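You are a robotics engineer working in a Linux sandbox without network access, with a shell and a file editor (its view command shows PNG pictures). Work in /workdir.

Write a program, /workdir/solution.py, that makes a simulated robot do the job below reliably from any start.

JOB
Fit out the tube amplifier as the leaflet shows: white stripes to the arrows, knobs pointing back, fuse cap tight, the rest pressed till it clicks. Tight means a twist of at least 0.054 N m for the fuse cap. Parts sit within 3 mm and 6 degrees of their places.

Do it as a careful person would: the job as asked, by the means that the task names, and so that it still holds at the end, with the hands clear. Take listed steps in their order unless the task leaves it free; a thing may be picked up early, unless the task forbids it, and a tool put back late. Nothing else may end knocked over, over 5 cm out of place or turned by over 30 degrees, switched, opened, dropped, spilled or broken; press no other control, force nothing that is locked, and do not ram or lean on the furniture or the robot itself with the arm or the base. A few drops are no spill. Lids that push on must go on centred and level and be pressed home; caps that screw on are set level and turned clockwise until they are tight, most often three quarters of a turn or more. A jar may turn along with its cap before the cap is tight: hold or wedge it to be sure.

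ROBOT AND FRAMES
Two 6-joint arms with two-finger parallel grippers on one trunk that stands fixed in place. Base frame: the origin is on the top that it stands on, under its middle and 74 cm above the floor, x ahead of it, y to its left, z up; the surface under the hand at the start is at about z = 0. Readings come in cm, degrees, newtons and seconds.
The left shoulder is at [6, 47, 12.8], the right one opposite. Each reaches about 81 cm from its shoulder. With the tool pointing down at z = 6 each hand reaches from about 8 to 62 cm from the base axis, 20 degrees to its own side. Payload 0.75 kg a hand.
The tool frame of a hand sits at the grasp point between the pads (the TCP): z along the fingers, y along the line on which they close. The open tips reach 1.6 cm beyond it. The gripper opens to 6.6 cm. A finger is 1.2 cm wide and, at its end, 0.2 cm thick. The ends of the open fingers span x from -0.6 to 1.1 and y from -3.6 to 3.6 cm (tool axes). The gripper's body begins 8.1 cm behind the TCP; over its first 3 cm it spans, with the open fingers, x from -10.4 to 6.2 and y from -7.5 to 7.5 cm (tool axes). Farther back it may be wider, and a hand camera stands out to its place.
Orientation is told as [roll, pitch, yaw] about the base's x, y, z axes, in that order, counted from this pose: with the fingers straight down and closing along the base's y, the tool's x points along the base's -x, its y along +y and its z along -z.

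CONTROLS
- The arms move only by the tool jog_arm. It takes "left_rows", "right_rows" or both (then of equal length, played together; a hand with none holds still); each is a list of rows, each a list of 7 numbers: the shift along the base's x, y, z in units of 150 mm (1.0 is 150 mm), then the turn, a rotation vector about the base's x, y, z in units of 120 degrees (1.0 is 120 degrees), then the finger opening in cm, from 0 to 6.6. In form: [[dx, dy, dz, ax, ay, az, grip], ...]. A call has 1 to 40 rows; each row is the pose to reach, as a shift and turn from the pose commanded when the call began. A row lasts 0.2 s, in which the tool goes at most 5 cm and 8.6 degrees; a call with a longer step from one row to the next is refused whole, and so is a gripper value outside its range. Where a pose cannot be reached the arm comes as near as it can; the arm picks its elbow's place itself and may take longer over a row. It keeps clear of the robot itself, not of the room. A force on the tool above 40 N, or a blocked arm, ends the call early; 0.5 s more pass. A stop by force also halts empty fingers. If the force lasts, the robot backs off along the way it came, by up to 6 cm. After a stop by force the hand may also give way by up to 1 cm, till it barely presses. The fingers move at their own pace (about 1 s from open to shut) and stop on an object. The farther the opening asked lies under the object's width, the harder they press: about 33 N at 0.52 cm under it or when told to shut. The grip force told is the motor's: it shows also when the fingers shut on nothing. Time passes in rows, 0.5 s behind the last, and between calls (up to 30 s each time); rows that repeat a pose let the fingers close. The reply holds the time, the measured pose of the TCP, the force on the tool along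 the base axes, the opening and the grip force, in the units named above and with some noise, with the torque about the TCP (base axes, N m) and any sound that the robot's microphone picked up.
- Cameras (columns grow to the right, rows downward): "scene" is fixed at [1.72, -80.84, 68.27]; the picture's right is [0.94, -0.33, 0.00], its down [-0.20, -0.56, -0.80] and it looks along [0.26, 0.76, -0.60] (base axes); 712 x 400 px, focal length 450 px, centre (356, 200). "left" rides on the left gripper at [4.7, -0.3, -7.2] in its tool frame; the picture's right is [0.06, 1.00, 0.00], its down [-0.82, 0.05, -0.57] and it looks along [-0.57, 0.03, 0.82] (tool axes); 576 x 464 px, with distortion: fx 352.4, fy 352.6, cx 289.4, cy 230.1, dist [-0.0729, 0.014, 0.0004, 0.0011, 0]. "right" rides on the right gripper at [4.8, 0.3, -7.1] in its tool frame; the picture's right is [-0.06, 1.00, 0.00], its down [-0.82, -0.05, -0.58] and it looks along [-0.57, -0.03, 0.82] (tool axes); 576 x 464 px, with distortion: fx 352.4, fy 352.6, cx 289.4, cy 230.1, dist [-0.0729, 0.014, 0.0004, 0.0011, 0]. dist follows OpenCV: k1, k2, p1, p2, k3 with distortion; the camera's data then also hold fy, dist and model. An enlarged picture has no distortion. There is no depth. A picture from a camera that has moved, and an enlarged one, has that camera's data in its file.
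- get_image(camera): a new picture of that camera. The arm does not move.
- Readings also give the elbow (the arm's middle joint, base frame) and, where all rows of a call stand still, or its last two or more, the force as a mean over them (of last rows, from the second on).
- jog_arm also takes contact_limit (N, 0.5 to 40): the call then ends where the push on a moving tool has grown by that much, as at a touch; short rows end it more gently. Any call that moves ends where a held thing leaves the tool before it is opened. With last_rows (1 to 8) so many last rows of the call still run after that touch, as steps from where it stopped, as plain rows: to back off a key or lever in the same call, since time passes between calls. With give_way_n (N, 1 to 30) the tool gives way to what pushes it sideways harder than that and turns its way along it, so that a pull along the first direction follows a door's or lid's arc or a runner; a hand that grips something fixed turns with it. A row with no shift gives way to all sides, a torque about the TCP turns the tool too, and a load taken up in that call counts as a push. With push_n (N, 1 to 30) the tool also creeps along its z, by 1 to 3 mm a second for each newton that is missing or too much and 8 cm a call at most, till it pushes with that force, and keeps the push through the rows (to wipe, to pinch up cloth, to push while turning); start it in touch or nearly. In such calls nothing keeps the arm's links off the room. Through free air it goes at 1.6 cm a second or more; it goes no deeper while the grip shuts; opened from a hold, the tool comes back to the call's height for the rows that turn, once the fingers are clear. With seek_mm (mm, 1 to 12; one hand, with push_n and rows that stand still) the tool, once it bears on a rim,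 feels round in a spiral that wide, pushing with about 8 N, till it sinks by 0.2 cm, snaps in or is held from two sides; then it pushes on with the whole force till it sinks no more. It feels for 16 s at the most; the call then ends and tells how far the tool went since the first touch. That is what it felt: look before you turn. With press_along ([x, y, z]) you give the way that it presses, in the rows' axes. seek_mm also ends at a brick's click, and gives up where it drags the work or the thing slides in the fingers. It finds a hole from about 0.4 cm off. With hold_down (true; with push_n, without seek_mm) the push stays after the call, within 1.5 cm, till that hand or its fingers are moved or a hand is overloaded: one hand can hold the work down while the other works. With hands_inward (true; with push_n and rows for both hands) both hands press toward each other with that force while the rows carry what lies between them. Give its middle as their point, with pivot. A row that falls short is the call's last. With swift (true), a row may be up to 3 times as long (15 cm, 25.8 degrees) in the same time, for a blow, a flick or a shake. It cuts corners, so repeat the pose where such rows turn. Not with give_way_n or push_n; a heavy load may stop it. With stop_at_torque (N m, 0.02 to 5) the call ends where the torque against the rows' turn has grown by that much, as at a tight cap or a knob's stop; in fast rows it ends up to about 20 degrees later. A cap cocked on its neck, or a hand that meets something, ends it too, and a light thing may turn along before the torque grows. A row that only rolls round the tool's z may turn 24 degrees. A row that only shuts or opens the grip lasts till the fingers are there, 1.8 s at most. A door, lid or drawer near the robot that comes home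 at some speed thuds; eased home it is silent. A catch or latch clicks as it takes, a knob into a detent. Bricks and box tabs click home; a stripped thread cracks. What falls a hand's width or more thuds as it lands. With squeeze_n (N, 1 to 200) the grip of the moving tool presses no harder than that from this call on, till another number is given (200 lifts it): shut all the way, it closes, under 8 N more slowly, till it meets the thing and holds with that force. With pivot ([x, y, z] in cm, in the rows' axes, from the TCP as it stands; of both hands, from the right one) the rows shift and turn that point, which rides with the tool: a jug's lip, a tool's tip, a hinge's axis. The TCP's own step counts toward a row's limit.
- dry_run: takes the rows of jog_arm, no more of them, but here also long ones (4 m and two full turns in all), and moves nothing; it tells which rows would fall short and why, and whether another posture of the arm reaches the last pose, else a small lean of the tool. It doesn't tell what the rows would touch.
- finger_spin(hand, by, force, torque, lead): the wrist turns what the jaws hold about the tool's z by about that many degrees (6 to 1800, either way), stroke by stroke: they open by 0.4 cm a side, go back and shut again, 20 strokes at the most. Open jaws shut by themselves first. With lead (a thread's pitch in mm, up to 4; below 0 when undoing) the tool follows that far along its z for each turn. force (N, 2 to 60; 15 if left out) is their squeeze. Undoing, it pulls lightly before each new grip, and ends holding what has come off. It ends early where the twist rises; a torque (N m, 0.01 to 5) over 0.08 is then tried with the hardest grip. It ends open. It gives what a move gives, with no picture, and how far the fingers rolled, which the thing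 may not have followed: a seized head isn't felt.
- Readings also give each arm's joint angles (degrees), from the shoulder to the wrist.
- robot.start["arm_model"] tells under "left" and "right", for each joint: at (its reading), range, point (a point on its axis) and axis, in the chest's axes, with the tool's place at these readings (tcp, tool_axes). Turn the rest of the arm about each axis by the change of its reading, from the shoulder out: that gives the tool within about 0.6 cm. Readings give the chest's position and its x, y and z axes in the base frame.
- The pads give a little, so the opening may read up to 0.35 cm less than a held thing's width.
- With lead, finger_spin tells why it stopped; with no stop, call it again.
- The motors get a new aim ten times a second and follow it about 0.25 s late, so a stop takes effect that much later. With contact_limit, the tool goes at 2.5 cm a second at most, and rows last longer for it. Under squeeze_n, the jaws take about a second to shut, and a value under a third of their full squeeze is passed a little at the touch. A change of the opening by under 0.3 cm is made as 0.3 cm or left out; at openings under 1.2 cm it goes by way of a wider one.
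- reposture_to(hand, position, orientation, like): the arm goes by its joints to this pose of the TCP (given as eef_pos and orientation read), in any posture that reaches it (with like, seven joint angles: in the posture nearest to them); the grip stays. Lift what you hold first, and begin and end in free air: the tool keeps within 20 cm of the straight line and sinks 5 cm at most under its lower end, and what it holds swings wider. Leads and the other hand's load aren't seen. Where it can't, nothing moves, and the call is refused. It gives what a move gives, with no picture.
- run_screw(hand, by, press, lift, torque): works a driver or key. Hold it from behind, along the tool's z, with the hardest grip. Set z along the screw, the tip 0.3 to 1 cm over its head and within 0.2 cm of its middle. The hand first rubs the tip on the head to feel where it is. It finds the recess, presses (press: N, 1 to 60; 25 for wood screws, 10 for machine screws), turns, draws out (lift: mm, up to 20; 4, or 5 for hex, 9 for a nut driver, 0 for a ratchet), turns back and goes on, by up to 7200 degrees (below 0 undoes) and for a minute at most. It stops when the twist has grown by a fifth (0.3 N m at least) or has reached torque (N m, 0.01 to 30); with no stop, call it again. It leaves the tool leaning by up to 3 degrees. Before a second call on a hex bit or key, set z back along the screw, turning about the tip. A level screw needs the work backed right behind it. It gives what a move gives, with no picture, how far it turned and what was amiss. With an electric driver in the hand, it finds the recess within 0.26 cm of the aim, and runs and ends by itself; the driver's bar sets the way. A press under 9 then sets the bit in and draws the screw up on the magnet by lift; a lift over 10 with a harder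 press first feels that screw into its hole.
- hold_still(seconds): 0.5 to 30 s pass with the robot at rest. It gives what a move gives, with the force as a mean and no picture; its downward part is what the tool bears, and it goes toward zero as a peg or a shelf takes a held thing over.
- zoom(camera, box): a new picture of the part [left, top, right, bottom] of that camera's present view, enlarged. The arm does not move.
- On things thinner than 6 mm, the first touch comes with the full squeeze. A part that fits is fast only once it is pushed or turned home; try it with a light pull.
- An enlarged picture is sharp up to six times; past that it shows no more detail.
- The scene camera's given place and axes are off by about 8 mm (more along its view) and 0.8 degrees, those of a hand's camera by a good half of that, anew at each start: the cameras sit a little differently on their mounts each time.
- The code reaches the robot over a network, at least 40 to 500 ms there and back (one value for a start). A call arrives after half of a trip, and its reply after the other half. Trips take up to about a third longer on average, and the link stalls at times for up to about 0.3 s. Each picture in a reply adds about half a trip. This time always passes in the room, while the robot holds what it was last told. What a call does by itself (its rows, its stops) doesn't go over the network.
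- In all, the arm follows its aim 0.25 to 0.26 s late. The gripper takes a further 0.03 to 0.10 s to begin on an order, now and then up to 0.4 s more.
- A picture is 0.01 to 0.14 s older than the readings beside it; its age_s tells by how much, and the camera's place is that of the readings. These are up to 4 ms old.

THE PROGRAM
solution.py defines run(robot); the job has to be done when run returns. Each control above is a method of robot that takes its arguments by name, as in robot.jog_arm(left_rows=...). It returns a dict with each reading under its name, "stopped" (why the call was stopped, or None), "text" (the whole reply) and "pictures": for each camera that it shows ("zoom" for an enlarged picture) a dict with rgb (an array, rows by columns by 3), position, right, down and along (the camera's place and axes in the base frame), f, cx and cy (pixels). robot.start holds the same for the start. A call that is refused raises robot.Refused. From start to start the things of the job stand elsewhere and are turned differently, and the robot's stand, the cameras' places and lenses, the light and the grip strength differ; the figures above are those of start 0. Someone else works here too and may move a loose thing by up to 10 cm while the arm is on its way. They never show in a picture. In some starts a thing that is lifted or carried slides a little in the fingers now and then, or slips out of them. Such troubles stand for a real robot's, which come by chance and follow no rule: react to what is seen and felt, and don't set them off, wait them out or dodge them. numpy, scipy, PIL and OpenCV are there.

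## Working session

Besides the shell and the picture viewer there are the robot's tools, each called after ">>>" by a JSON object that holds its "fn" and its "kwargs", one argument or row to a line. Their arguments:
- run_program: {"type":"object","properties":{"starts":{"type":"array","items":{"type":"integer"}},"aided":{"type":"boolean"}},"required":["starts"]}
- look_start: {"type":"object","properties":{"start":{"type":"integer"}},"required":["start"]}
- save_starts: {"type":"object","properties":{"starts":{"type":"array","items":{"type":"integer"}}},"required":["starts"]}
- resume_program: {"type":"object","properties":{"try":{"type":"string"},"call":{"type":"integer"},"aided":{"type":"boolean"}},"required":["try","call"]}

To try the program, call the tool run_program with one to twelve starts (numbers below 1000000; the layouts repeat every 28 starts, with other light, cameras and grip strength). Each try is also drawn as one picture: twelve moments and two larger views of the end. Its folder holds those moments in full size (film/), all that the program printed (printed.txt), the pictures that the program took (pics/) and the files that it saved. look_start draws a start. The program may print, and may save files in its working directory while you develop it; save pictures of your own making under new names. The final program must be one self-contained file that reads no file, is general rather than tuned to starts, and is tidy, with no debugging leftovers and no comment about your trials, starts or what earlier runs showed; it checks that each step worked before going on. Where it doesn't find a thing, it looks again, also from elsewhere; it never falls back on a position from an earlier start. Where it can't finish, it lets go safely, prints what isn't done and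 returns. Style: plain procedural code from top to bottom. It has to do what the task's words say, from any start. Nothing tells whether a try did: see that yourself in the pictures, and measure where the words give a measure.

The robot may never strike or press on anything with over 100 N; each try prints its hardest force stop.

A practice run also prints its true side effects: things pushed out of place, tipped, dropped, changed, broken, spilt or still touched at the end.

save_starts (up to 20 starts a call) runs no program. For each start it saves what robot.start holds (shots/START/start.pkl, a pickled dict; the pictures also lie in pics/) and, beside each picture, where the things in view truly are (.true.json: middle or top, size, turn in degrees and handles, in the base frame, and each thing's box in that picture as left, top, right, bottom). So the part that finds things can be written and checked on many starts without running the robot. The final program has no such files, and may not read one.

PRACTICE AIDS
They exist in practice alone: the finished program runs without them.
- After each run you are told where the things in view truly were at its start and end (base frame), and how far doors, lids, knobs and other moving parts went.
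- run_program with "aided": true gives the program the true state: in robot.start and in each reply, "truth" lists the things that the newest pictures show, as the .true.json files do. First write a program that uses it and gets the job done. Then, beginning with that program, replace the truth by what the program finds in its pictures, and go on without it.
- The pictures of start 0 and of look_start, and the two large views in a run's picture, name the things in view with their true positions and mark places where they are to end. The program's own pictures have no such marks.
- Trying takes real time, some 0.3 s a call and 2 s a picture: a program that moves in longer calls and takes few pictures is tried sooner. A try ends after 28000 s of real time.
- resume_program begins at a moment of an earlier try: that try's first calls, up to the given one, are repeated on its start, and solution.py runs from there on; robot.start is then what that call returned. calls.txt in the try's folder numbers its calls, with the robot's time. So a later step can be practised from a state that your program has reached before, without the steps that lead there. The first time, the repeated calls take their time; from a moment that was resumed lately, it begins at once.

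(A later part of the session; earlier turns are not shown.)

>>> {"fn": "run_program", "kwargs": {
  "starts": [280,281,282,283,284,285,286,287,289,291,293,295],
  "aided": true
}}

```text
start 280: the program ran to its end; ended at 3307 s after 1231 calls; force stops 0; side effects: none; picture: runs/060_start280/film.png
truly, at the start (base frame, cm): amplifier chassis middle [26.2, -7.9, 5.9], turned -90.0 degrees; filter capacitor middle [3.2, 14.8, 1.8], turned 171.0 degrees; brown-based rectifier tube middle [29.6, 37.3, 2.1], turned -75.0 degrees; black-based power tube middle [44.5, 12.7, 1.6], turned 1.0 degrees; black-based power tube middle [43.8, -3.6, 1.6], turned -173.0 degrees; small preamp tube middle [23.8, 42.3, 1.0], turned 7.0 degrees; small preamp tube middle [42.8, 29.4, 1.0], turned 47.0 degrees; tube shield middle [27.4, -33.0, 1.4], turned 84.0 degrees; tube shield middle [37.3, -44.6, 1.4], turned -74.0 degrees; pilot lamp jewel middle [4.3, -12.3, 0.9], turned 55.0 degrees; pointer knob middle [41.9, -19.4, 1.0], turned 128.0 degrees; pointer knob middle [17.4, -30.4, 1.0], turned -108.0 degrees; drilled tube block middle [29.0, 24.5, 1.0], turned -90.0 degrees; amplifier leaflet middle [59.9, -2.6, 13.3], turned -89.0 degrees
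truly, at the end (base frame, cm): amplifier chassis middle [26.2, -7.9, 5.9], turned -90.0 degrees; filter capacitor middle [33.0, -18.0, 9.5], turned -91.0 degrees; brown-based rectifier tube middle [25.9, -20.7, 11.3], turned -90.0 degrees; black-based power tube middle [26.0, -7.5, 10.1], turned -91.0 degrees; black-based power tube middle [25.9, -13.9, 10.1], turned -91.0 degrees; small preamp tube middle [26.0, -1.1, 8.1], turned -179.0 degrees; tube shield middle [26.0, -1.1, 8.2], turned 103.0 degrees; tube shield middle [26.0, 4.9, 8.2], turned 178.0 degrees; fuse cap middle [19.3, -19.1, 7.4], turned -123.0 degrees; pilot lamp jewel middle [19.3, -11.9, 6.3], turned -171.0 degrees; pointer knob middle [19.6, -3.9, 6.6], turned -90.0 degrees; pointer knob middle [19.6, 3.6, 6.6], turned -90.0 degrees; drilled tube block middle [29.0, 24.5, 1.0], turned -90.0 degrees
All parts are fitted. | calls 1232 cpu 230 rss 322

start 281: the program ran to its end; ended at 3326 s after 1347 calls; force stops 0; side effects: none; picture: runs/060_start281/film.png
truly, at the start (base frame, cm): amplifier chassis middle [22.5, -8.0, 5.9], turned -90.0 degrees; filter capacitor middle [8.6, 30.9, 1.8], turned -49.0 degrees; brown-based rectifier tube middle [37.1, -5.8, 2.1], turned -132.0 degrees; black-based power tube middle [39.3, 1.3, 1.6], turned -138.0 degrees; black-based power tube middle [40.4, 15.3, 1.6], turned -104.0 degrees; small preamp tube middle [38.2, 6.5, 1.0], turned 8.0 degrees; small preamp tube middle [30.8, 33.0, 1.0], turned -134.0 degrees; tube shield middle [37.4, -26.4, 1.4], turned -163.0 degrees; tube shield middle [42.9, -45.6, 1.4], turned -82.0 degrees; fuse cap middle [45.1, -35.8, 1.4], turned -107.0 degrees; pilot lamp jewel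 middle [9.4, -24.0, 0.9], turned 140.0 degrees; pointer knob middle [20.0, -29.5, 1.0], turned 65.0 degrees; pointer knob middle [22.1, -42.6, 1.0], turned 107.0 degrees; drilled tube block middle [22.5, 20.1, 1.0], turned -67.0 degrees
truly, at the end (base frame, cm): amplifier chassis middle [22.5, -8.0, 5.9], turned -90.0 degrees; filter capacitor middle [29.3, -18.0, 9.5], turned -91.0 degrees; brown-based rectifier tube middle [22.3, -20.8, 11.3], turned -91.0 degrees; black-based power tube middle [22.3, -14.0, 10.1], turned -90.0 degrees; black-based power tube middle [22.3, -7.6, 10.1], turned -90.0 degrees; tube shield middle [22.3, -1.2, 8.2], turned -150.0 degrees; tube shield middle [22.3, 4.8, 8.2], turned 180.0 degrees; fuse cap middle [15.7, -19.2, 7.4], turned -161.0 degrees; pilot lamp jewel middle [15.7, -12.0, 6.3], turned -75.0 degrees; pointer knob middle [15.9, 3.5, 6.6], turned -89.0 degrees; pointer knob middle [15.9, -4.0, 6.6], turned -90.0 degrees; drilled tube block middle [22.5, 20.1, 1.0], turned -67.0 degrees
shield: the shield stops 0.7 cm from its seat | All parts are fitted. | calls 1348 cpu 257 rss 308

start 282: the program ran to its end; ended at 3144 s after 1206 calls; force stops 0; side effects: none; picture: runs/060_start282/film.png
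truly, at the start (base frame, cm): amplifier chassis middle [31.6, -7.5, 5.9], turned -89.0 degrees; filter capacitor middle [41.4, 33.8, 1.8], turned 91.0 degrees; brown-based rectifier tube middle [54.6, 21.2, 2.1], turned 45.0 degrees; black-based power tube middle [17.6, 32.6, 1.6], turned -124.0 degrees; black-based power tube middle [48.2, -12.2, 1.6], turned -100.0 degrees; small preamp tube middle [21.5, 18.5, 1.0], turned -104.0 degrees; small preamp tube middle [21.1, 13.0, 1.0], turned 53.0 degrees; tube shield middle [35.6, -41.0, 1.4], turned 148.0 degrees; tube shield middle [52.4, -39.1, 1.4], turned -158.0 degrees; fuse cap middle [29.6, -30.8, 1.4], turned 71.0 degrees; pilot lamp jewel middle [40.5, -26.7, 0.9], turned -72.0 degrees; pointer knob middle [48.7, -19.5, 1.0], turned -33.0 degrees; pointer knob middle [16.6, -36.1, 1.0], turned -75.0 degrees; drilled tube block middle [33.0, 18.6, 1.0], turned -86.0 degrees; amplifier leaflet middle [66.0, -12.0, 13.3], turned -86.0 degrees
truly, at the end (base frame, cm): amplifier chassis middle [31.6, -7.5, 5.9], turned -89.0 degrees; filter capacitor middle [38.5, -17.4, 9.5], turned -89.0 degrees; brown-based rectifier tube middle [31.5, -20.3, 11.3], turned -90.0 degrees; black-based power tube middle [31.4, -13.5, 10.1], turned -90.0 degrees; black-based power tube middle [31.4, -7.1, 10.1], turned -91.0 degrees; small preamp tube middle [31.3, -0.7, 8.1], turned -73.0 degrees; tube shield middle [31.2, 5.3, 8.2], turned -164.0 degrees; tube shield middle [31.3, -0.7, 8.2], turned -180.0 degrees; fuse cap middle [24.9, -18.8, 7.4], turned -123.0 degrees; pilot lamp jewel middle [24.8, -11.6, 6.3], turned 20.0 degrees; drilled tube block middle [33.0, 18.5, 1.0], turned -86.0 degrees
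power: the power is no longer where it was seen | All parts are fitted. | calls 1207 cpu 274 rss 334

start 283: the program ran to its end; ended at 3158 s after 1374 calls; force stops 0; side effects: none; picture: runs/060_start283/film.png
truly, at the start (base frame, cm): amplifier chassis middle [33.3, -12.3, 5.9], turned -179.0 degrees; filter capacitor middle [55.4, 11.8, 1.8], turned -40.0 degrees; brown-based rectifier tube middle [43.7, 4.7, 2.1], turned 92.0 degrees; black-based power tube middle [23.4, 5.6, 1.6], turned 39.0 degrees; black-based power tube middle [47.5, 25.3, 1.6], turned 16.0 degrees; small preamp tube middle [24.7, 31.5, 1.0], turned 67.0 degrees; small preamp tube middle [32.3, 29.9, 1.0], turned 14.0 degrees; tube shield middle [29.4, -36.5, 1.4], turned 141.0 degrees; tube shield middle [34.9, -27.8, 1.4], turned 12.0 degrees; fuse cap middle [49.3, -45.1, 1.4], turned -161.0 degrees; pilot lamp jewel middle [36.8, -43.8, 0.9], turned -8.0 degrees; pointer knob middle [23.0, -27.3, 1.0], turned 12.0 degrees; pointer knob middle [44.7, -34.7, 1.0], turned -62.0 degrees; drilled tube block middle [34.0, 19.5, 1.0], turned -90.0 degrees; amplifier leaflet middle [65.9, -16.6, 13.3], turned -95.0 degrees
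truly, at the end (base frame, cm): amplifier chassis middle [33.3, -12.3, 5.9], turned -179.0 degrees; filter capacitor middle [23.4, -19.4, 9.5], turned -179.0 degrees; brown-based rectifier tube middle [20.5, -12.3, 11.3], turned -178.0 degrees; black-based power tube middle [33.7, -12.1, 10.1], turned -179.0 degrees; black-based power tube middle [27.3, -12.2, 10.1], turned -179.0 degrees; tube shield middle [46.1, -11.9, 8.2], turned -90.0 degrees; tube shield middle [40.1, -12.0, 8.2], turned 1.0 degrees; fuse cap middle [22.0, -5.7, 7.4], turned 97.0 degrees; pilot lamp jewel middle [29.2, -5.6, 6.3], turned -87.0 degrees; drilled tube block middle [33.8, 19.6, 1.0], turned -90.0 degrees
rectifier: the rectifier slipped out of the fingers | power: the power is no longer where it was seen | All parts are fitted. | calls 1375 cpu 329 rss 379

start 284: the program ran to its end; ended at 3140 s after 1283 calls; force stops 0; side effects: none; picture: runs/060_start284/film.png
truly, at the start (base frame, cm): amplifier chassis middle [34.7, -1.4, 5.9], turned -90.0 degrees; filter capacitor middle [13.9, 19.1, 1.8], turned -146.0 degrees; brown-based rectifier tube middle [28.2, 38.8, 2.1], turned 122.0 degrees; black-based power tube middle [21.7, 34.2, 4.8], turned 144.0 degrees; black-based power tube middle [42.1, 35.5, 1.6], turned 164.0 degrees; small preamp tube middle [15.4, 33.3, 1.0], turned 102.0 degrees; small preamp tube middle [43.1, 22.5, 1.0], turned -82.0 degrees; tube shield middle [25.5, -29.5, 1.4], turned -12.0 degrees; tube shield middle [9.3, -33.1, 1.4], turned -15.0 degrees; fuse cap middle [19.3, -32.9, 1.4], turned 84.0 degrees; pilot lamp jewel middle [20.6, 6.5, 0.9], turned 23.0 degrees; pointer knob middle [41.1, -26.7, 1.0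], turned 139.0 degrees; pointer knob middle [51.7, -21.2, 1.0], turned 85.0 degrees; drilled tube block middle [29.0, 24.5, 1.0], turned -90.0 degrees; amplifier leaflet middle [60.4, 6.9, 13.3], turned -89.0 degrees
truly, at the end (base frame, cm): amplifier chassis middle [34.7, -1.4, 5.9], turned -90.0 degrees; filter capacitor middle [41.5, -11.4, 9.5], turned -91.0 degrees; brown-based rectifier tube middle [34.5, -14.2, 11.3], turned -91.0 degrees; black-based power tube middle [34.5, -1.0, 10.1], turned -91.0 degrees; black-based power tube middle [34.5, -7.4, 10.1], turned -90.0 degrees; small preamp tube middle [34.5, 5.4, 8.1], turned 112.0 degrees; tube shield middle [34.5, 11.4, 8.2], turned -150.0 degrees; tube shield middle [34.5, 5.4, 8.2], turned -50.0 degrees; fuse cap middle [27.9, -12.6, 7.4], turned -62.0 degrees; pilot lamp jewel middle [27.9, -5.4, 6.3], turned -168.0 degrees; pointer knob middle [28.1, 2.6, 6.6], turned -86.0 degrees; pointer knob middle [28.1, 10.1, 6.6], turned -90.0 degrees; drilled tube block middle [29.0, 24.5, 1.0], turned -90.0 degrees
All parts are fitted. | calls 1284 cpu 244 rss 320

start 285: the program ran to its end; ended at 3066 s after 1301 calls; force stops 0; side effects: none; picture: runs/060_start285/film.png
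truly, at the start (base frame, cm): amplifier chassis middle [27.5, -8.0, 5.9], turned -90.0 degrees; glass fuse middle [22.6, 18.1, 2.0], turned -83.0 degrees; filter capacitor middle [13.5, 12.8, 1.8], turned 69.0 degrees; brown-based rectifier tube middle [43.4, 12.2, 2.1], turned -38.0 degrees; black-based power tube middle [42.6, -2.1, 1.6], turned -125.0 degrees; black-based power tube middle [44.6, 6.2, 1.6], turned 84.0 degrees; small preamp tube middle [15.4, 29.0, 1.0], turned -74.0 degrees; small preamp tube middle [25.0, 33.1, 1.0], turned -78.0 degrees; tube shield middle [24.6, -50.9, 1.4], turned 174.0 degrees; tube shield middle [45.5, -36.5, 1.4], turned -128.0 degrees; fuse cap middle [13.4, -32.7, 1.4], turned 161.0 degrees; pilot lamp jewel middle [10.8, -14.8, 0.9], turned -94.0 degrees; pointer knob middle [38.5, -31.7, 1.0], turned -27.0 degrees; pointer knob middle [21.1, -28.0, 1.0], turned 29.0 degrees; drilled tube block middle [30.0, 19.1, 1.0], turned -83.0 degrees; amplifier leaflet middle [59.9, -2.8, 13.3], turned -92.0 degrees
truly, at the end (base frame, cm): amplifier chassis middle [27.5, -8.0, 5.9], turned -90.0 degrees; filter capacitor middle [34.4, -18.0, 9.5], turned -91.0 degrees; brown-based rectifier tube middle [27.3, -20.8, 11.3], turned -90.0 degrees; black-based power tube middle [27.3, -14.0, 10.1], turned -93.0 degrees; black-based power tube middle [27.3, -7.6, 10.1], turned -90.0 degrees; small preamp tube middle [27.3, -1.2, 8.1], turned 178.0 degrees; tube shield middle [27.3, 4.8, 8.2], turned 89.0 degrees; tube shield middle [27.3, -1.2, 8.2], turned 180.0 degrees; fuse cap middle [20.7, -19.2, 7.4], turned 89.0 degrees; pilot lamp jewel middle [20.7, -12.0, 6.3], turned 102.0 degrees; pointer knob middle [20.9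, 3.5, 6.6], turned -90.0 degrees; pointer knob middle [20.9, -4.0, 6.6], turned -90.0 degrees; drilled tube block middle [30.1, 19.0, 1.0], turned -82.0 degrees
capacitor: the capacitor is no longer where it was seen | All parts are fitted. | calls 1302 cpu 315 rss 397

start 286: the program ran to its end; ended at 3966 s after 1606 calls; force stops 0; side effects: none; picture: runs/060_start286/film.png
truly, at the start (base frame, cm): amplifier chassis middle [27.5, 2.0, 5.9], turned -90.0 degrees; filter capacitor middle [28.9, 33.1, 4.9], turned -90.0 degrees; brown-based rectifier tube middle [44.7, 37.1, 2.1], turned 16.0 degrees; black-based power tube middle [44.2, 13.7, 1.6], turned 82.0 degrees; black-based power tube middle [6.6, 22.8, 1.6], turned 135.0 degrees; small preamp tube middle [19.0, 39.5, 1.0], turned 167.0 degrees; small preamp tube middle [24.1, 40.8, 1.0], turned -146.0 degrees; tube shield middle [46.0, 5.5, 1.4], turned -172.0 degrees; tube shield middle [45.6, -12.4, 1.4], turned 99.0 degrees; fuse cap middle [13.1, -33.6, 1.4], turned 30.0 degrees; pilot lamp jewel middle [22.9, -23.3, 0.9], turned -59.0 degrees; pointer knob middle [5.5, -9.6, 1.0], turned -32.0 degrees; pointer knob middle [29.4, -29.8, 1.0], turned 140.0 degrees; drilled tube block middle [29.0, 29.5, 1.0], turned -90.0 degrees; amplifier leaflet middle [61.5, -3.2, 13.3], turned -87.0 degrees
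truly, at the end (base frame, cm): amplifier chassis middle [27.5, 2.0, 5.9], turned -90.0 degrees; filter capacitor middle [34.3, -8.0, 9.5], turned -91.0 degrees; brown-based rectifier tube middle [27.3, -10.8, 11.3], turned -90.0 degrees; black-based power tube middle [27.3, -4.0, 10.1], turned -91.0 degrees; black-based power tube middle [27.3, 2.4, 10.1], turned -92.0 degrees; small preamp tube middle [27.3, 8.8, 8.1], turned 10.0 degrees; tube shield middle [27.3, 8.8, 8.2], turned -15.0 degrees; tube shield middle [27.3, 14.8, 8.2], turned 166.0 degrees; fuse cap middle [20.7, -9.2, 7.4], turned 42.0 degrees; pilot lamp jewel middle [20.7, -2.0, 6.3], turned 123.0 degrees; pointer knob middle [20.9, 6.0, 6.6], turned -90.0 degrees; pointer knob middle [20.9, 13.5, 6.6], turned -90.0 degrees; drilled tube block middle [29.0, 29.5, 1.0], turned -90.0 degrees
capacitor: the capacitor slipped out of the fingers | power: the power slipped out of the fingers | preamp: the preamp is not where it was | All parts are fitted. | calls 1607 cpu 446 rss 396

start 287: the program ran to its end; ended at 2801 s after 1168 calls; force stops 0; side effects: none; picture: runs/060_start287/film.png
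truly, at the start (base frame, cm): amplifier chassis middle [32.5, -8.0, 5.9], turned -90.0 degrees; glass fuse middle [27.2, 18.5, 2.0], turned -89.0 degrees; filter capacitor middle [14.3, 32.6, 1.8], turned 121.0 degrees; brown-based rectifier tube middle [34.7, 35.5, 2.1], turned -178.0 degrees; black-based power tube middle [48.9, 19.1, 1.6], turned -70.0 degrees; black-based power tube middle [10.7, 21.5, 1.6], turned 61.0 degrees; small preamp tube middle [41.5, 36.4, 1.0], turned -114.0 degrees; small preamp tube middle [47.4, 23.9, 1.0], turned -16.0 degrees; tube shield middle [49.8, -1.5, 1.4], turned -83.0 degrees; tube shield middle [9.4, -19.7, 1.4], turned 122.0 degrees; fuse cap middle [15.2, -28.6, 1.4], turned -4.0 degrees; pilot lamp jewel middle [23.6, -36.0, 0.9], turned -14.0 degrees; pointer knob middle [11.1, -12.4, 1.0], turned -167.0 degrees; pointer knob middle [30.2, -34.5, 1.0], turned -179.0 degrees; drilled tube block middle [34.7, 18.7, 1.0], turned -89.0 degrees; amplifier leaflet middle [66.5, -14.6, 13.3], turned -91.0 degrees
truly, at the end (base frame, cm): amplifier chassis middle [32.5, -8.0, 5.9], turned -90.0 degrees; filter capacitor middle [39.4, -18.0, 9.5], turned -91.0 degrees; brown-based rectifier tube middle [32.3, -20.8, 11.3], turned -89.0 degrees; black-based power tube middle [32.3, -14.0, 10.1], turned -90.0 degrees; black-based power tube middle [32.3, -7.6, 10.1], turned -90.0 degrees; small preamp tube middle [32.3, -1.2, 8.1], turned 30.0 degrees; tube shield middle [32.3, -1.2, 8.2], turned 164.0 degrees; tube shield middle [32.3, 4.8, 8.2], turned -179.0 degrees; fuse cap middle [25.7, -19.2, 7.4], turned -53.0 degrees; pilot lamp jewel middle [25.7, -12.0, 6.3], turned 57.0 degrees; pointer knob middle [25.9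, 3.5, 6.6], turned -89.0 degrees; pointer knob middle [25.9, -4.0, 6.6], turned -90.0 degrees; drilled tube block middle [34.7, 18.7, 1.0], turned -89.0 degrees
All parts are fitted. | calls 1169 cpu 226 rss 328

start 289: the program ran to its end; ended at 3008 s after 1234 calls; force stops 0; side effects: none; picture: runs/060_start289/film.png
truly, at the start (base frame, cm): amplifier chassis middle [17.5, 2.0, 5.9], turned -90.0 degrees; filter capacitor middle [1.6, 22.4, 1.8], turned 115.0 degrees; brown-based rectifier tube middle [34.6, -0.3, 2.1], turned 18.0 degrees; black-based power tube middle [35.0, 19.2, 1.6], turned -15.0 degrees; black-based power tube middle [33.8, 10.1, 1.6], turned 103.0 degrees; small preamp tube middle [32.1, 39.3, 1.0], turned -129.0 degrees; small preamp tube middle [3.7, 11.6, 1.0], turned -21.0 degrees; tube shield middle [37.4, -33.1, 1.4], turned 97.0 degrees; tube shield middle [15.0, -24.5, 1.4], turned -64.0 degrees; fuse cap middle [3.0, -28.7, 1.4], turned -12.0 degrees; pilot lamp jewel middle [4.3, -13.6, 0.9], turned 105.0 degrees; pointer knob middle [28.4, -18.7, 1.0], turned -136.0 degrees; pointer knob middle [22.5, -21.6, 1.0], turned 150.0 degrees; amplifier leaflet middle [50.8, -3.1, 13.3], turned -94.0 degrees; drilled tube block middle [21.9, 27.0, 1.0], turned -89.0 degrees
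truly, at the end (base frame, cm): amplifier chassis middle [17.5, 2.0, 5.9], turned -90.0 degrees; filter capacitor middle [24.3, -8.0, 9.5], turned -91.0 degrees; brown-based rectifier tube middle [17.3, -10.8, 11.3], turned -90.0 degrees; black-based power tube middle [17.3, 2.4, 10.1], turned -90.0 degrees; black-based power tube middle [17.3, -4.0, 10.1], turned -89.0 degrees; small preamp tube middle [17.3, 8.8, 8.1], turned -78.0 degrees; tube shield middle [17.3, 8.8, 8.2], turned 31.0 degrees; tube shield middle [17.3, 14.8, 8.2], turned -76.0 degrees; fuse cap middle [10.7, -9.2, 7.4], turned -126.0 degrees; pilot lamp jewel middle [10.7, -2.0, 6.3], turned -73.0 degrees; pointer knob middle [10.9, 6.0, 6.6], turned -89.0 degrees; pointer knob middle [10.9, 13.5, 6.6], turned -90.0 degrees; drilled tube block middle [21.9, 27.0, 1.0], turned -89.0 degrees
preamp: the preamp is no longer where it was seen | All parts are fitted. | calls 1235 cpu 262 rss 335

start 291: the program ran to its end; ended at 2737 s after 1187 calls; force stops 0; side effects: none; picture: runs/060_start291/film.png
truly, at the start (base frame, cm): amplifier chassis middle [23.2, -4.9, 5.9], turned 91.0 degrees; filter capacitor middle [49.1, 32.4, 1.8], turned 134.0 degrees; brown-based rectifier tube middle [11.3, 32.1, 2.1], turned 116.0 degrees; black-based power tube middle [21.0, 41.0, 1.6], turned 131.0 degrees; black-based power tube middle [16.3, 19.0, 1.6], turned 149.0 degrees; small preamp tube middle [42.0, 15.9, 1.0], turned 27.0 degrees; small preamp tube middle [22.1, 19.5, 4.1], turned -90.0 degrees; tube shield middle [40.9, -12.8, 1.4], turned 163.0 degrees; tube shield middle [32.2, -29.4, 1.4], turned -81.0 degrees; fuse cap middle [26.1, -37.8, 1.4],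 turned 145.0 degrees; pilot lamp jewel middle [47.8, -27.6, 0.9], turned 167.0 degrees; pointer knob middle [37.6, -3.1, 1.0], turned 153.0 degrees; pointer knob middle [18.1, -33.6, 1.0], turned -18.0 degrees; drilled tube block middle [29.0, 24.5, 1.0], turned -90.0 degrees; amplifier leaflet middle [58.0, -0.9, 13.3], turned -88.0 degrees
truly, at the end (base frame, cm): amplifier chassis middle [23.2, -4.9, 5.9], turned 91.0 degrees; filter capacitor middle [16.3, 5.0, 9.5], turned 90.0 degrees; brown-based rectifier tube middle [23.3, 7.9, 11.3], turned 91.0 degrees; black-based power tube middle [23.4, 1.1, 10.1], turned 91.0 degrees; black-based power tube middle [23.4, -5.3, 10.1], turned 90.0 degrees; small preamp tube middle [23.5, -11.7, 8.1], turned 32.0 degrees; tube shield middle [23.5, -11.7, 8.2], turned -14.0 degrees; tube shield middle [23.6, -17.7, 8.2], turned -75.0 degrees; fuse cap middle [29.9, 6.4, 7.4], turned 105.0 degrees; pilot lamp jewel middle [30.0, -0.8, 6.3], turned 110.0 degrees; pointer knob middle [30.0, -16.3, 6.6], turned 91.0 degrees; pointer knob middle [29.9, -8.8, 6.6], turned 91.0 degrees; drilled tube block middle [29.0, 24.5, 1.0], turned -90.0 degrees
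All parts are fitted. | calls 1188 cpu 217 rss 294

start 293: the program ran to its end; ended at 3423 s after 1279 calls; force stops 0; side effects: none; picture: runs/060_start293/film.png
truly, at the start (base frame, cm): amplifier chassis middle [18.2, -7.8, 5.9], turned -93.0 degrees; filter capacitor middle [-2.6, 14.2, 1.8], turned 25.0 degrees; brown-based rectifier tube middle [33.6, 22.4, 2.1], turned -144.0 degrees; black-based power tube middle [24.4, 31.2, 1.6], turned 88.0 degrees; black-based power tube middle [-0.1, 25.8, 1.6], turned -131.0 degrees; small preamp tube middle [20.6, 33.9, 1.0], turned -168.0 degrees; small preamp tube middle [6.2, 7.7, 1.0], turned 142.0 degrees; tube shield middle [26.3, -41.8, 1.4], turned 161.0 degrees; tube shield middle [32.7, -29.3, 1.4], turned -170.0 degrees; fuse cap middle [39.7, -44.9, 1.4], turned 2.0 degrees; pilot lamp jewel middle [-0.8, -8.6, 0.9], turned 0.0 degrees; pointer knob middle [24.9, -28.5, 1.0], turned 120.0 degrees; pointer knob middle [2.5, -30.8, 1.0], turned -43.0 degrees; amplifier leaflet middle [50.8, -5.0, 13.3], turned -89.0 degrees; drilled tube block middle [19.0, 19.5, 1.0], turned -90.0 degrees
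truly, at the end (base frame, cm): amplifier chassis middle [18.2, -7.8, 5.9], turned -93.0 degrees; filter capacitor middle [24.5, -18.2, 9.5], turned -96.0 degrees; brown-based rectifier tube middle [17.3, -20.5, 11.3], turned -93.0 degrees; black-based power tube middle [18.1, -7.3, 10.1], turned -94.0 degrees; black-based power tube middle [17.7, -13.7, 10.1], turned -94.0 degrees; tube shield middle [18.8, 5.0, 8.2], turned 102.0 degrees; tube shield middle [18.4, -1.0, 8.2], turned 161.0 degrees; fuse cap middle [10.8, -18.5, 7.4], turned 81.0 degrees; pilot lamp jewel middle [11.2, -11.4, 6.3], turned -153.0 degrees; pointer knob middle [12.3, 4.1, 6.6], turned -94.0 degrees; pointer knob middle [11.9, -3.4, 6.6], turned -92.0 degrees; drilled tube block middle [18.9, 19.5, 1.0], turned -90.0 degrees
jewel: the jewel is not where it was | All parts are fitted. | calls 1280 cpu 275 rss 339

start 295: the program ran to its end; ended at 3195 s after 1186 calls; force stops 0; side effects: none; picture: runs/060_start295/film.png
truly, at the start (base frame, cm): amplifier chassis middle [25.7, -6.7, 5.9], turned -94.0 degrees; filter capacitor middle [31.4, 29.1, 1.8], turned -107.0 degrees; brown-based rectifier tube middle [45.1, 1.7, 2.1], turned -54.0 degrees; black-based power tube middle [22.4, 37.6, 1.6], turned -178.0 degrees; black-based power tube middle [42.1, 21.5, 1.6], turned -19.0 degrees; small preamp tube middle [41.0, 8.5, 1.0], turned 131.0 degrees; small preamp tube middle [38.4, 28.4, 1.0], turned 142.0 degrees; tube shield middle [46.3, -10.7, 1.4], turned -138.0 degrees; tube shield middle [2.8, -28.3, 1.4], turned 49.0 degrees; fuse cap middle [34.6, -40.1, 1.4], turned 167.0 degrees; pilot lamp jewel middle [39.3, -34.7, 0.9], turned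 151.0 degrees; pointer knob middle [28.8, -31.3, 1.0], turned -51.0 degrees; pointer knob middle [22.8, -32.6, 1.0], turned 25.0 degrees; drilled tube block middle [29.0, 19.5, 1.0], turned -90.0 degrees; amplifier leaflet middle [61.0, -10.2, 13.3], turned -90.0 degrees
truly, at the end (base frame, cm): amplifier chassis middle [25.7, -6.7, 5.9], turned -94.0 degrees; filter capacitor middle [31.9, -17.1, 9.5], turned -92.0 degrees; brown-based rectifier tube middle [24.7, -19.5, 11.3], turned -94.0 degrees; black-based power tube middle [25.5, -6.3, 10.1], turned -93.0 degrees; black-based power tube middle [25.1, -12.7, 10.1], turned -94.0 degrees; small preamp tube middle [25.9, 0.1, 8.1], turned 11.0 degrees; tube shield middle [25.9, 0.1, 8.2], turned -168.0 degrees; tube shield middle [26.3, 6.1, 8.2], turned -169.0 degrees; fuse cap middle [18.2, -17.4, 7.4], turned 159.0 degrees; pilot lamp jewel middle [18.6, -10.3, 6.3], turned 99.0 degrees; pointer knob middle [19.8, 5.2, 6.6], turned -95.0 degrees; pointer knob middle [19.4, -2.3, 6.6], turned -94.0 degrees; drilled tube block middle [29.0, 19.5, 1.0], turned -90.0 degrees
All parts are fitted. | calls 1187 cpu 235 rss 321
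```

```bash
cd /workdir; awk '/== knob 0/,0' runs/060_start284/debug.txt | cut -c1-200 | head -22; echo; grep -B14 -A12 "shield stops" runs/060_start281/debug.txt | cut -c1-220
```

```text
== knob 0
  rest fit 0.8 [ 0.07  0.02 -0.04] t0 y85
  pick right h1.4/t15/a90 1.2 4.0
  relook 0.82 [ 0.03 -0.07  0.04]
  hover right 2.7
  held -0.1 [-2.67 -0.37 -0.11  0.02  0.03 -0.34] [ 0.13 -0.03  0.09] t3 y-90
checkpoint hover11 call 1181
   1.81:-0(0.23) 
   1.32:0 0.98:1 0.89:2 0.16:3 
     dab [-0. -0.] [0.01 0.03 0.16]
  [1194 jog_arm] None heard: snap
   0.16:3 0.09:1 0.10:4 0.08:10 0.07:9 0.06:12 0.04:15 -0.04:20 CLICK
  stands 0.81 [-0.94 -0.66  0.51  0.03  0.02  0.01] [ 0.08  0.06 -0.01] t0 y-90
checkpoint job12 call 1204
== knob 0
  rest fit 0.81 [ 0.07  0.04 -0.06] t0 y139
  pick right h1.4/t0/a195 1.2 0.8
  relook 0.86 [ 0.    0.04 -0.  ]
  hover right 0.4
  held 2.6 [-1.03  0.91 -0.08  0.06  0.1  -0.02] [ 0.14 -0.    0.04] t1 y-88
checkpoint hover12 call 1227
   2.46:0(0.51) 

  pass left h4.8/t0/a270 3.2 [44.  4. 16.]
  relook 0.78 [-0.04  0.16 -0.01]
  hover left 0.4
  held None [-0.22  1.03  0.04 -0.04 -0.1  -0.12] [0.06 0.08 0.01] t0 y-150
checkpoint hover7 call 764
   6.70:-1(0.22) 
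   5.82:0(0.10) 5.46:1(0.12) 5.44:0 4.95:1 
     dab [-0. -0.] [ 0.09 -0.01  4.95]
   4.95:1 4.21:-0(0.30) 3.84:2(0.18) 3.42:1 3.09:0 2.65:0 2.22:0(0.19) 
   1.05:0(0.16) 0.77:0(0.12) 0.48:1 0.14:0 
     dab [-0. -0.] [-0.02  0.07  0.14]
   0.14:0 0.12:8 0.11:11 0.11:9 0.10:13 0.09:17 0.07:22 0.01:22(0.11) -0.03:19(0.15) -0.08:21 -1.46:21(0.43) 
  held None [-3.32 -2.83 -0.23  0.32 -0.48  0.07] [ 0.04  0.07 -0.03] t4 y-150
  no click at [0.1  0.01 0.73]
shield: the shield stops 0.7 cm from its seat
== shield 1
  chassis [12, 10] [ 0.    0.    0.16  0.08 -0.02  0.  ]
  hover left 0.6
  held None [ 1.21 -0.06  0.01  0.04  0.01 -0.04] [0.13 0.12 0.02] t0 y-150
checkpoint hover7 call 828
   6.98:-1 
   6.16:0(0.16) 6.04:-2(0.14) 5.85:-1 5.40:0(0.21) 5.39:0 4.93:1 
     dab [-0. -0.] [ 0.04 -0.01  4.93]
   4.93:1 4.03:2(0.12) 3.41:0(0.28) 3.13:2(0.15) 2.74:2(0.11) 2.40:2 
   1.07:-0(0.13) 0.82:1 0.45:1 0.10:6 
     dab [-0. -0.] [-0.01 -0.01  0.1 ]
  [859 jog_arm] None heard: snap
```

```bash
cd /workdir; ls; ls backup; cat dev/build.sh; ls runs | tail -8
```

```text
backup
dev
pics
runs
shots
solution.py
src
start0
view
final_14.py
final_15.py
src_1
src_10
src_11
src_12
src_13
src_14
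src_15
src_2
src_3
src_4
src_5
src_6
src_7
src_8
src_9
#!/bin/bash
# build.sh [experiment.py|-]  (no argument: the final program, without the lines marked DEBUG)
cd /workdir
cat src/*.py > dev/lib0.py
(cat dev/lib0.py; echo "
def checkpoint(name): pass
def truth_of(part): return None
def dif(a,b): return (difference(a,b)/[DEG,DEG,DEG,1,1,1]).round(2)
def describe(G): return ''") > dev/lib.py
if [ -z "$1" ]; then grep -v '# DEBUG' dev/lib0.py > solution.py; elif [ "$1" = "-" ]; then cat dev/lib0.py dev/wrap.py > solution.py; else cat dev/lib0.py "$1" dev/wrap.py > solution.py; fi
python3 -c "import ast;ast.parse(open('solution.py').read())" && wc -l solution.py
060_start284
060_start285
060_start286
060_start287
060_start289
060_start291
060_start293
060_start295
```

```bash
cd /workdir; dev/build.sh; python3 dev/lint.py; grep -c DEBUG solution.py; diff solution.py backup/final_15.py; cp solution.py backup/final_16.py; cp -r src backup/src_16; awk '/== knob 0/,0' runs/060_start284/debug.txt | tail -20 | cut -c1-220
```

```text
2569 solution.py
unused top {'run'}
{'berth', 'clicked', 'block', 'marks', 'parts', 'in_vain', 'robot', 'misses', 'lost', 'chassis', 'tried', 'leaflet', 'back', 'calibrated', 'grasps', 'passes', 'fixtures'}
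long lines >130: 0 >120: 27 max 124 prints ["print(f'{name}: {setback}')", "print('Not done: ' + ', '.join(kind for kind, _, _ in left_t"]
no docstring 35 of 211
0
2485d2484
<         world['clicked'] = True
2487d2485
<         make_fast(part)
  held 2.6 [-1.03  0.91 -0.08  0.06  0.1  -0.02] [ 0.14 -0.    0.04] t1 y-88
checkpoint hover12 call 1227
   2.46:0(0.51) 
   1.46:1 1.30:-0 1.19:-1 1.10:0 0.70:1 
     dab [-0. -0.] [-0.03  0.01  0.7 ]
  [1246 jog_arm] None heard: snap
   0.70:1 0.32:1 0.16:4 0.14:6 0.13:13 0.13:11 0.14:17 0.13:19 0.12:20 0.10:26 0.09:27 -0.03:27 -0.28:32 CLICK
  stands 0.83 [-0.01 -1.02  3.6   0.05  0.07  0.02] [ 0.07  0.03 -0.02] t0 y-86
checkpoint job13 call 1257
== capacitor 0
  stands 0.81 [-0.03  0.52  0.03  0.01  0.07 -0.02] [0.07 0.03 0.02] t1 y-91
== rectifier 0
  stands 0.73 [ 0.37 -0.51 -0.54  0.08  0.1  -0.05] [0.06 0.03 0.05] t0 y-91
== power 0
  stands 0.71 [-0.14  0.26 -0.44  0.05  0.04  0.1 ] [ 0.03  0.05 -0.15] t0 y-90
== power 0
  stands 0.66 [ 0.02 -0.37  0.55  0.07  0.07 -0.  ] [ 0.05  0.03 -0.05] t0 y-91
== letting go 0
All parts are fitted.
calls 1284 cpu 244
```

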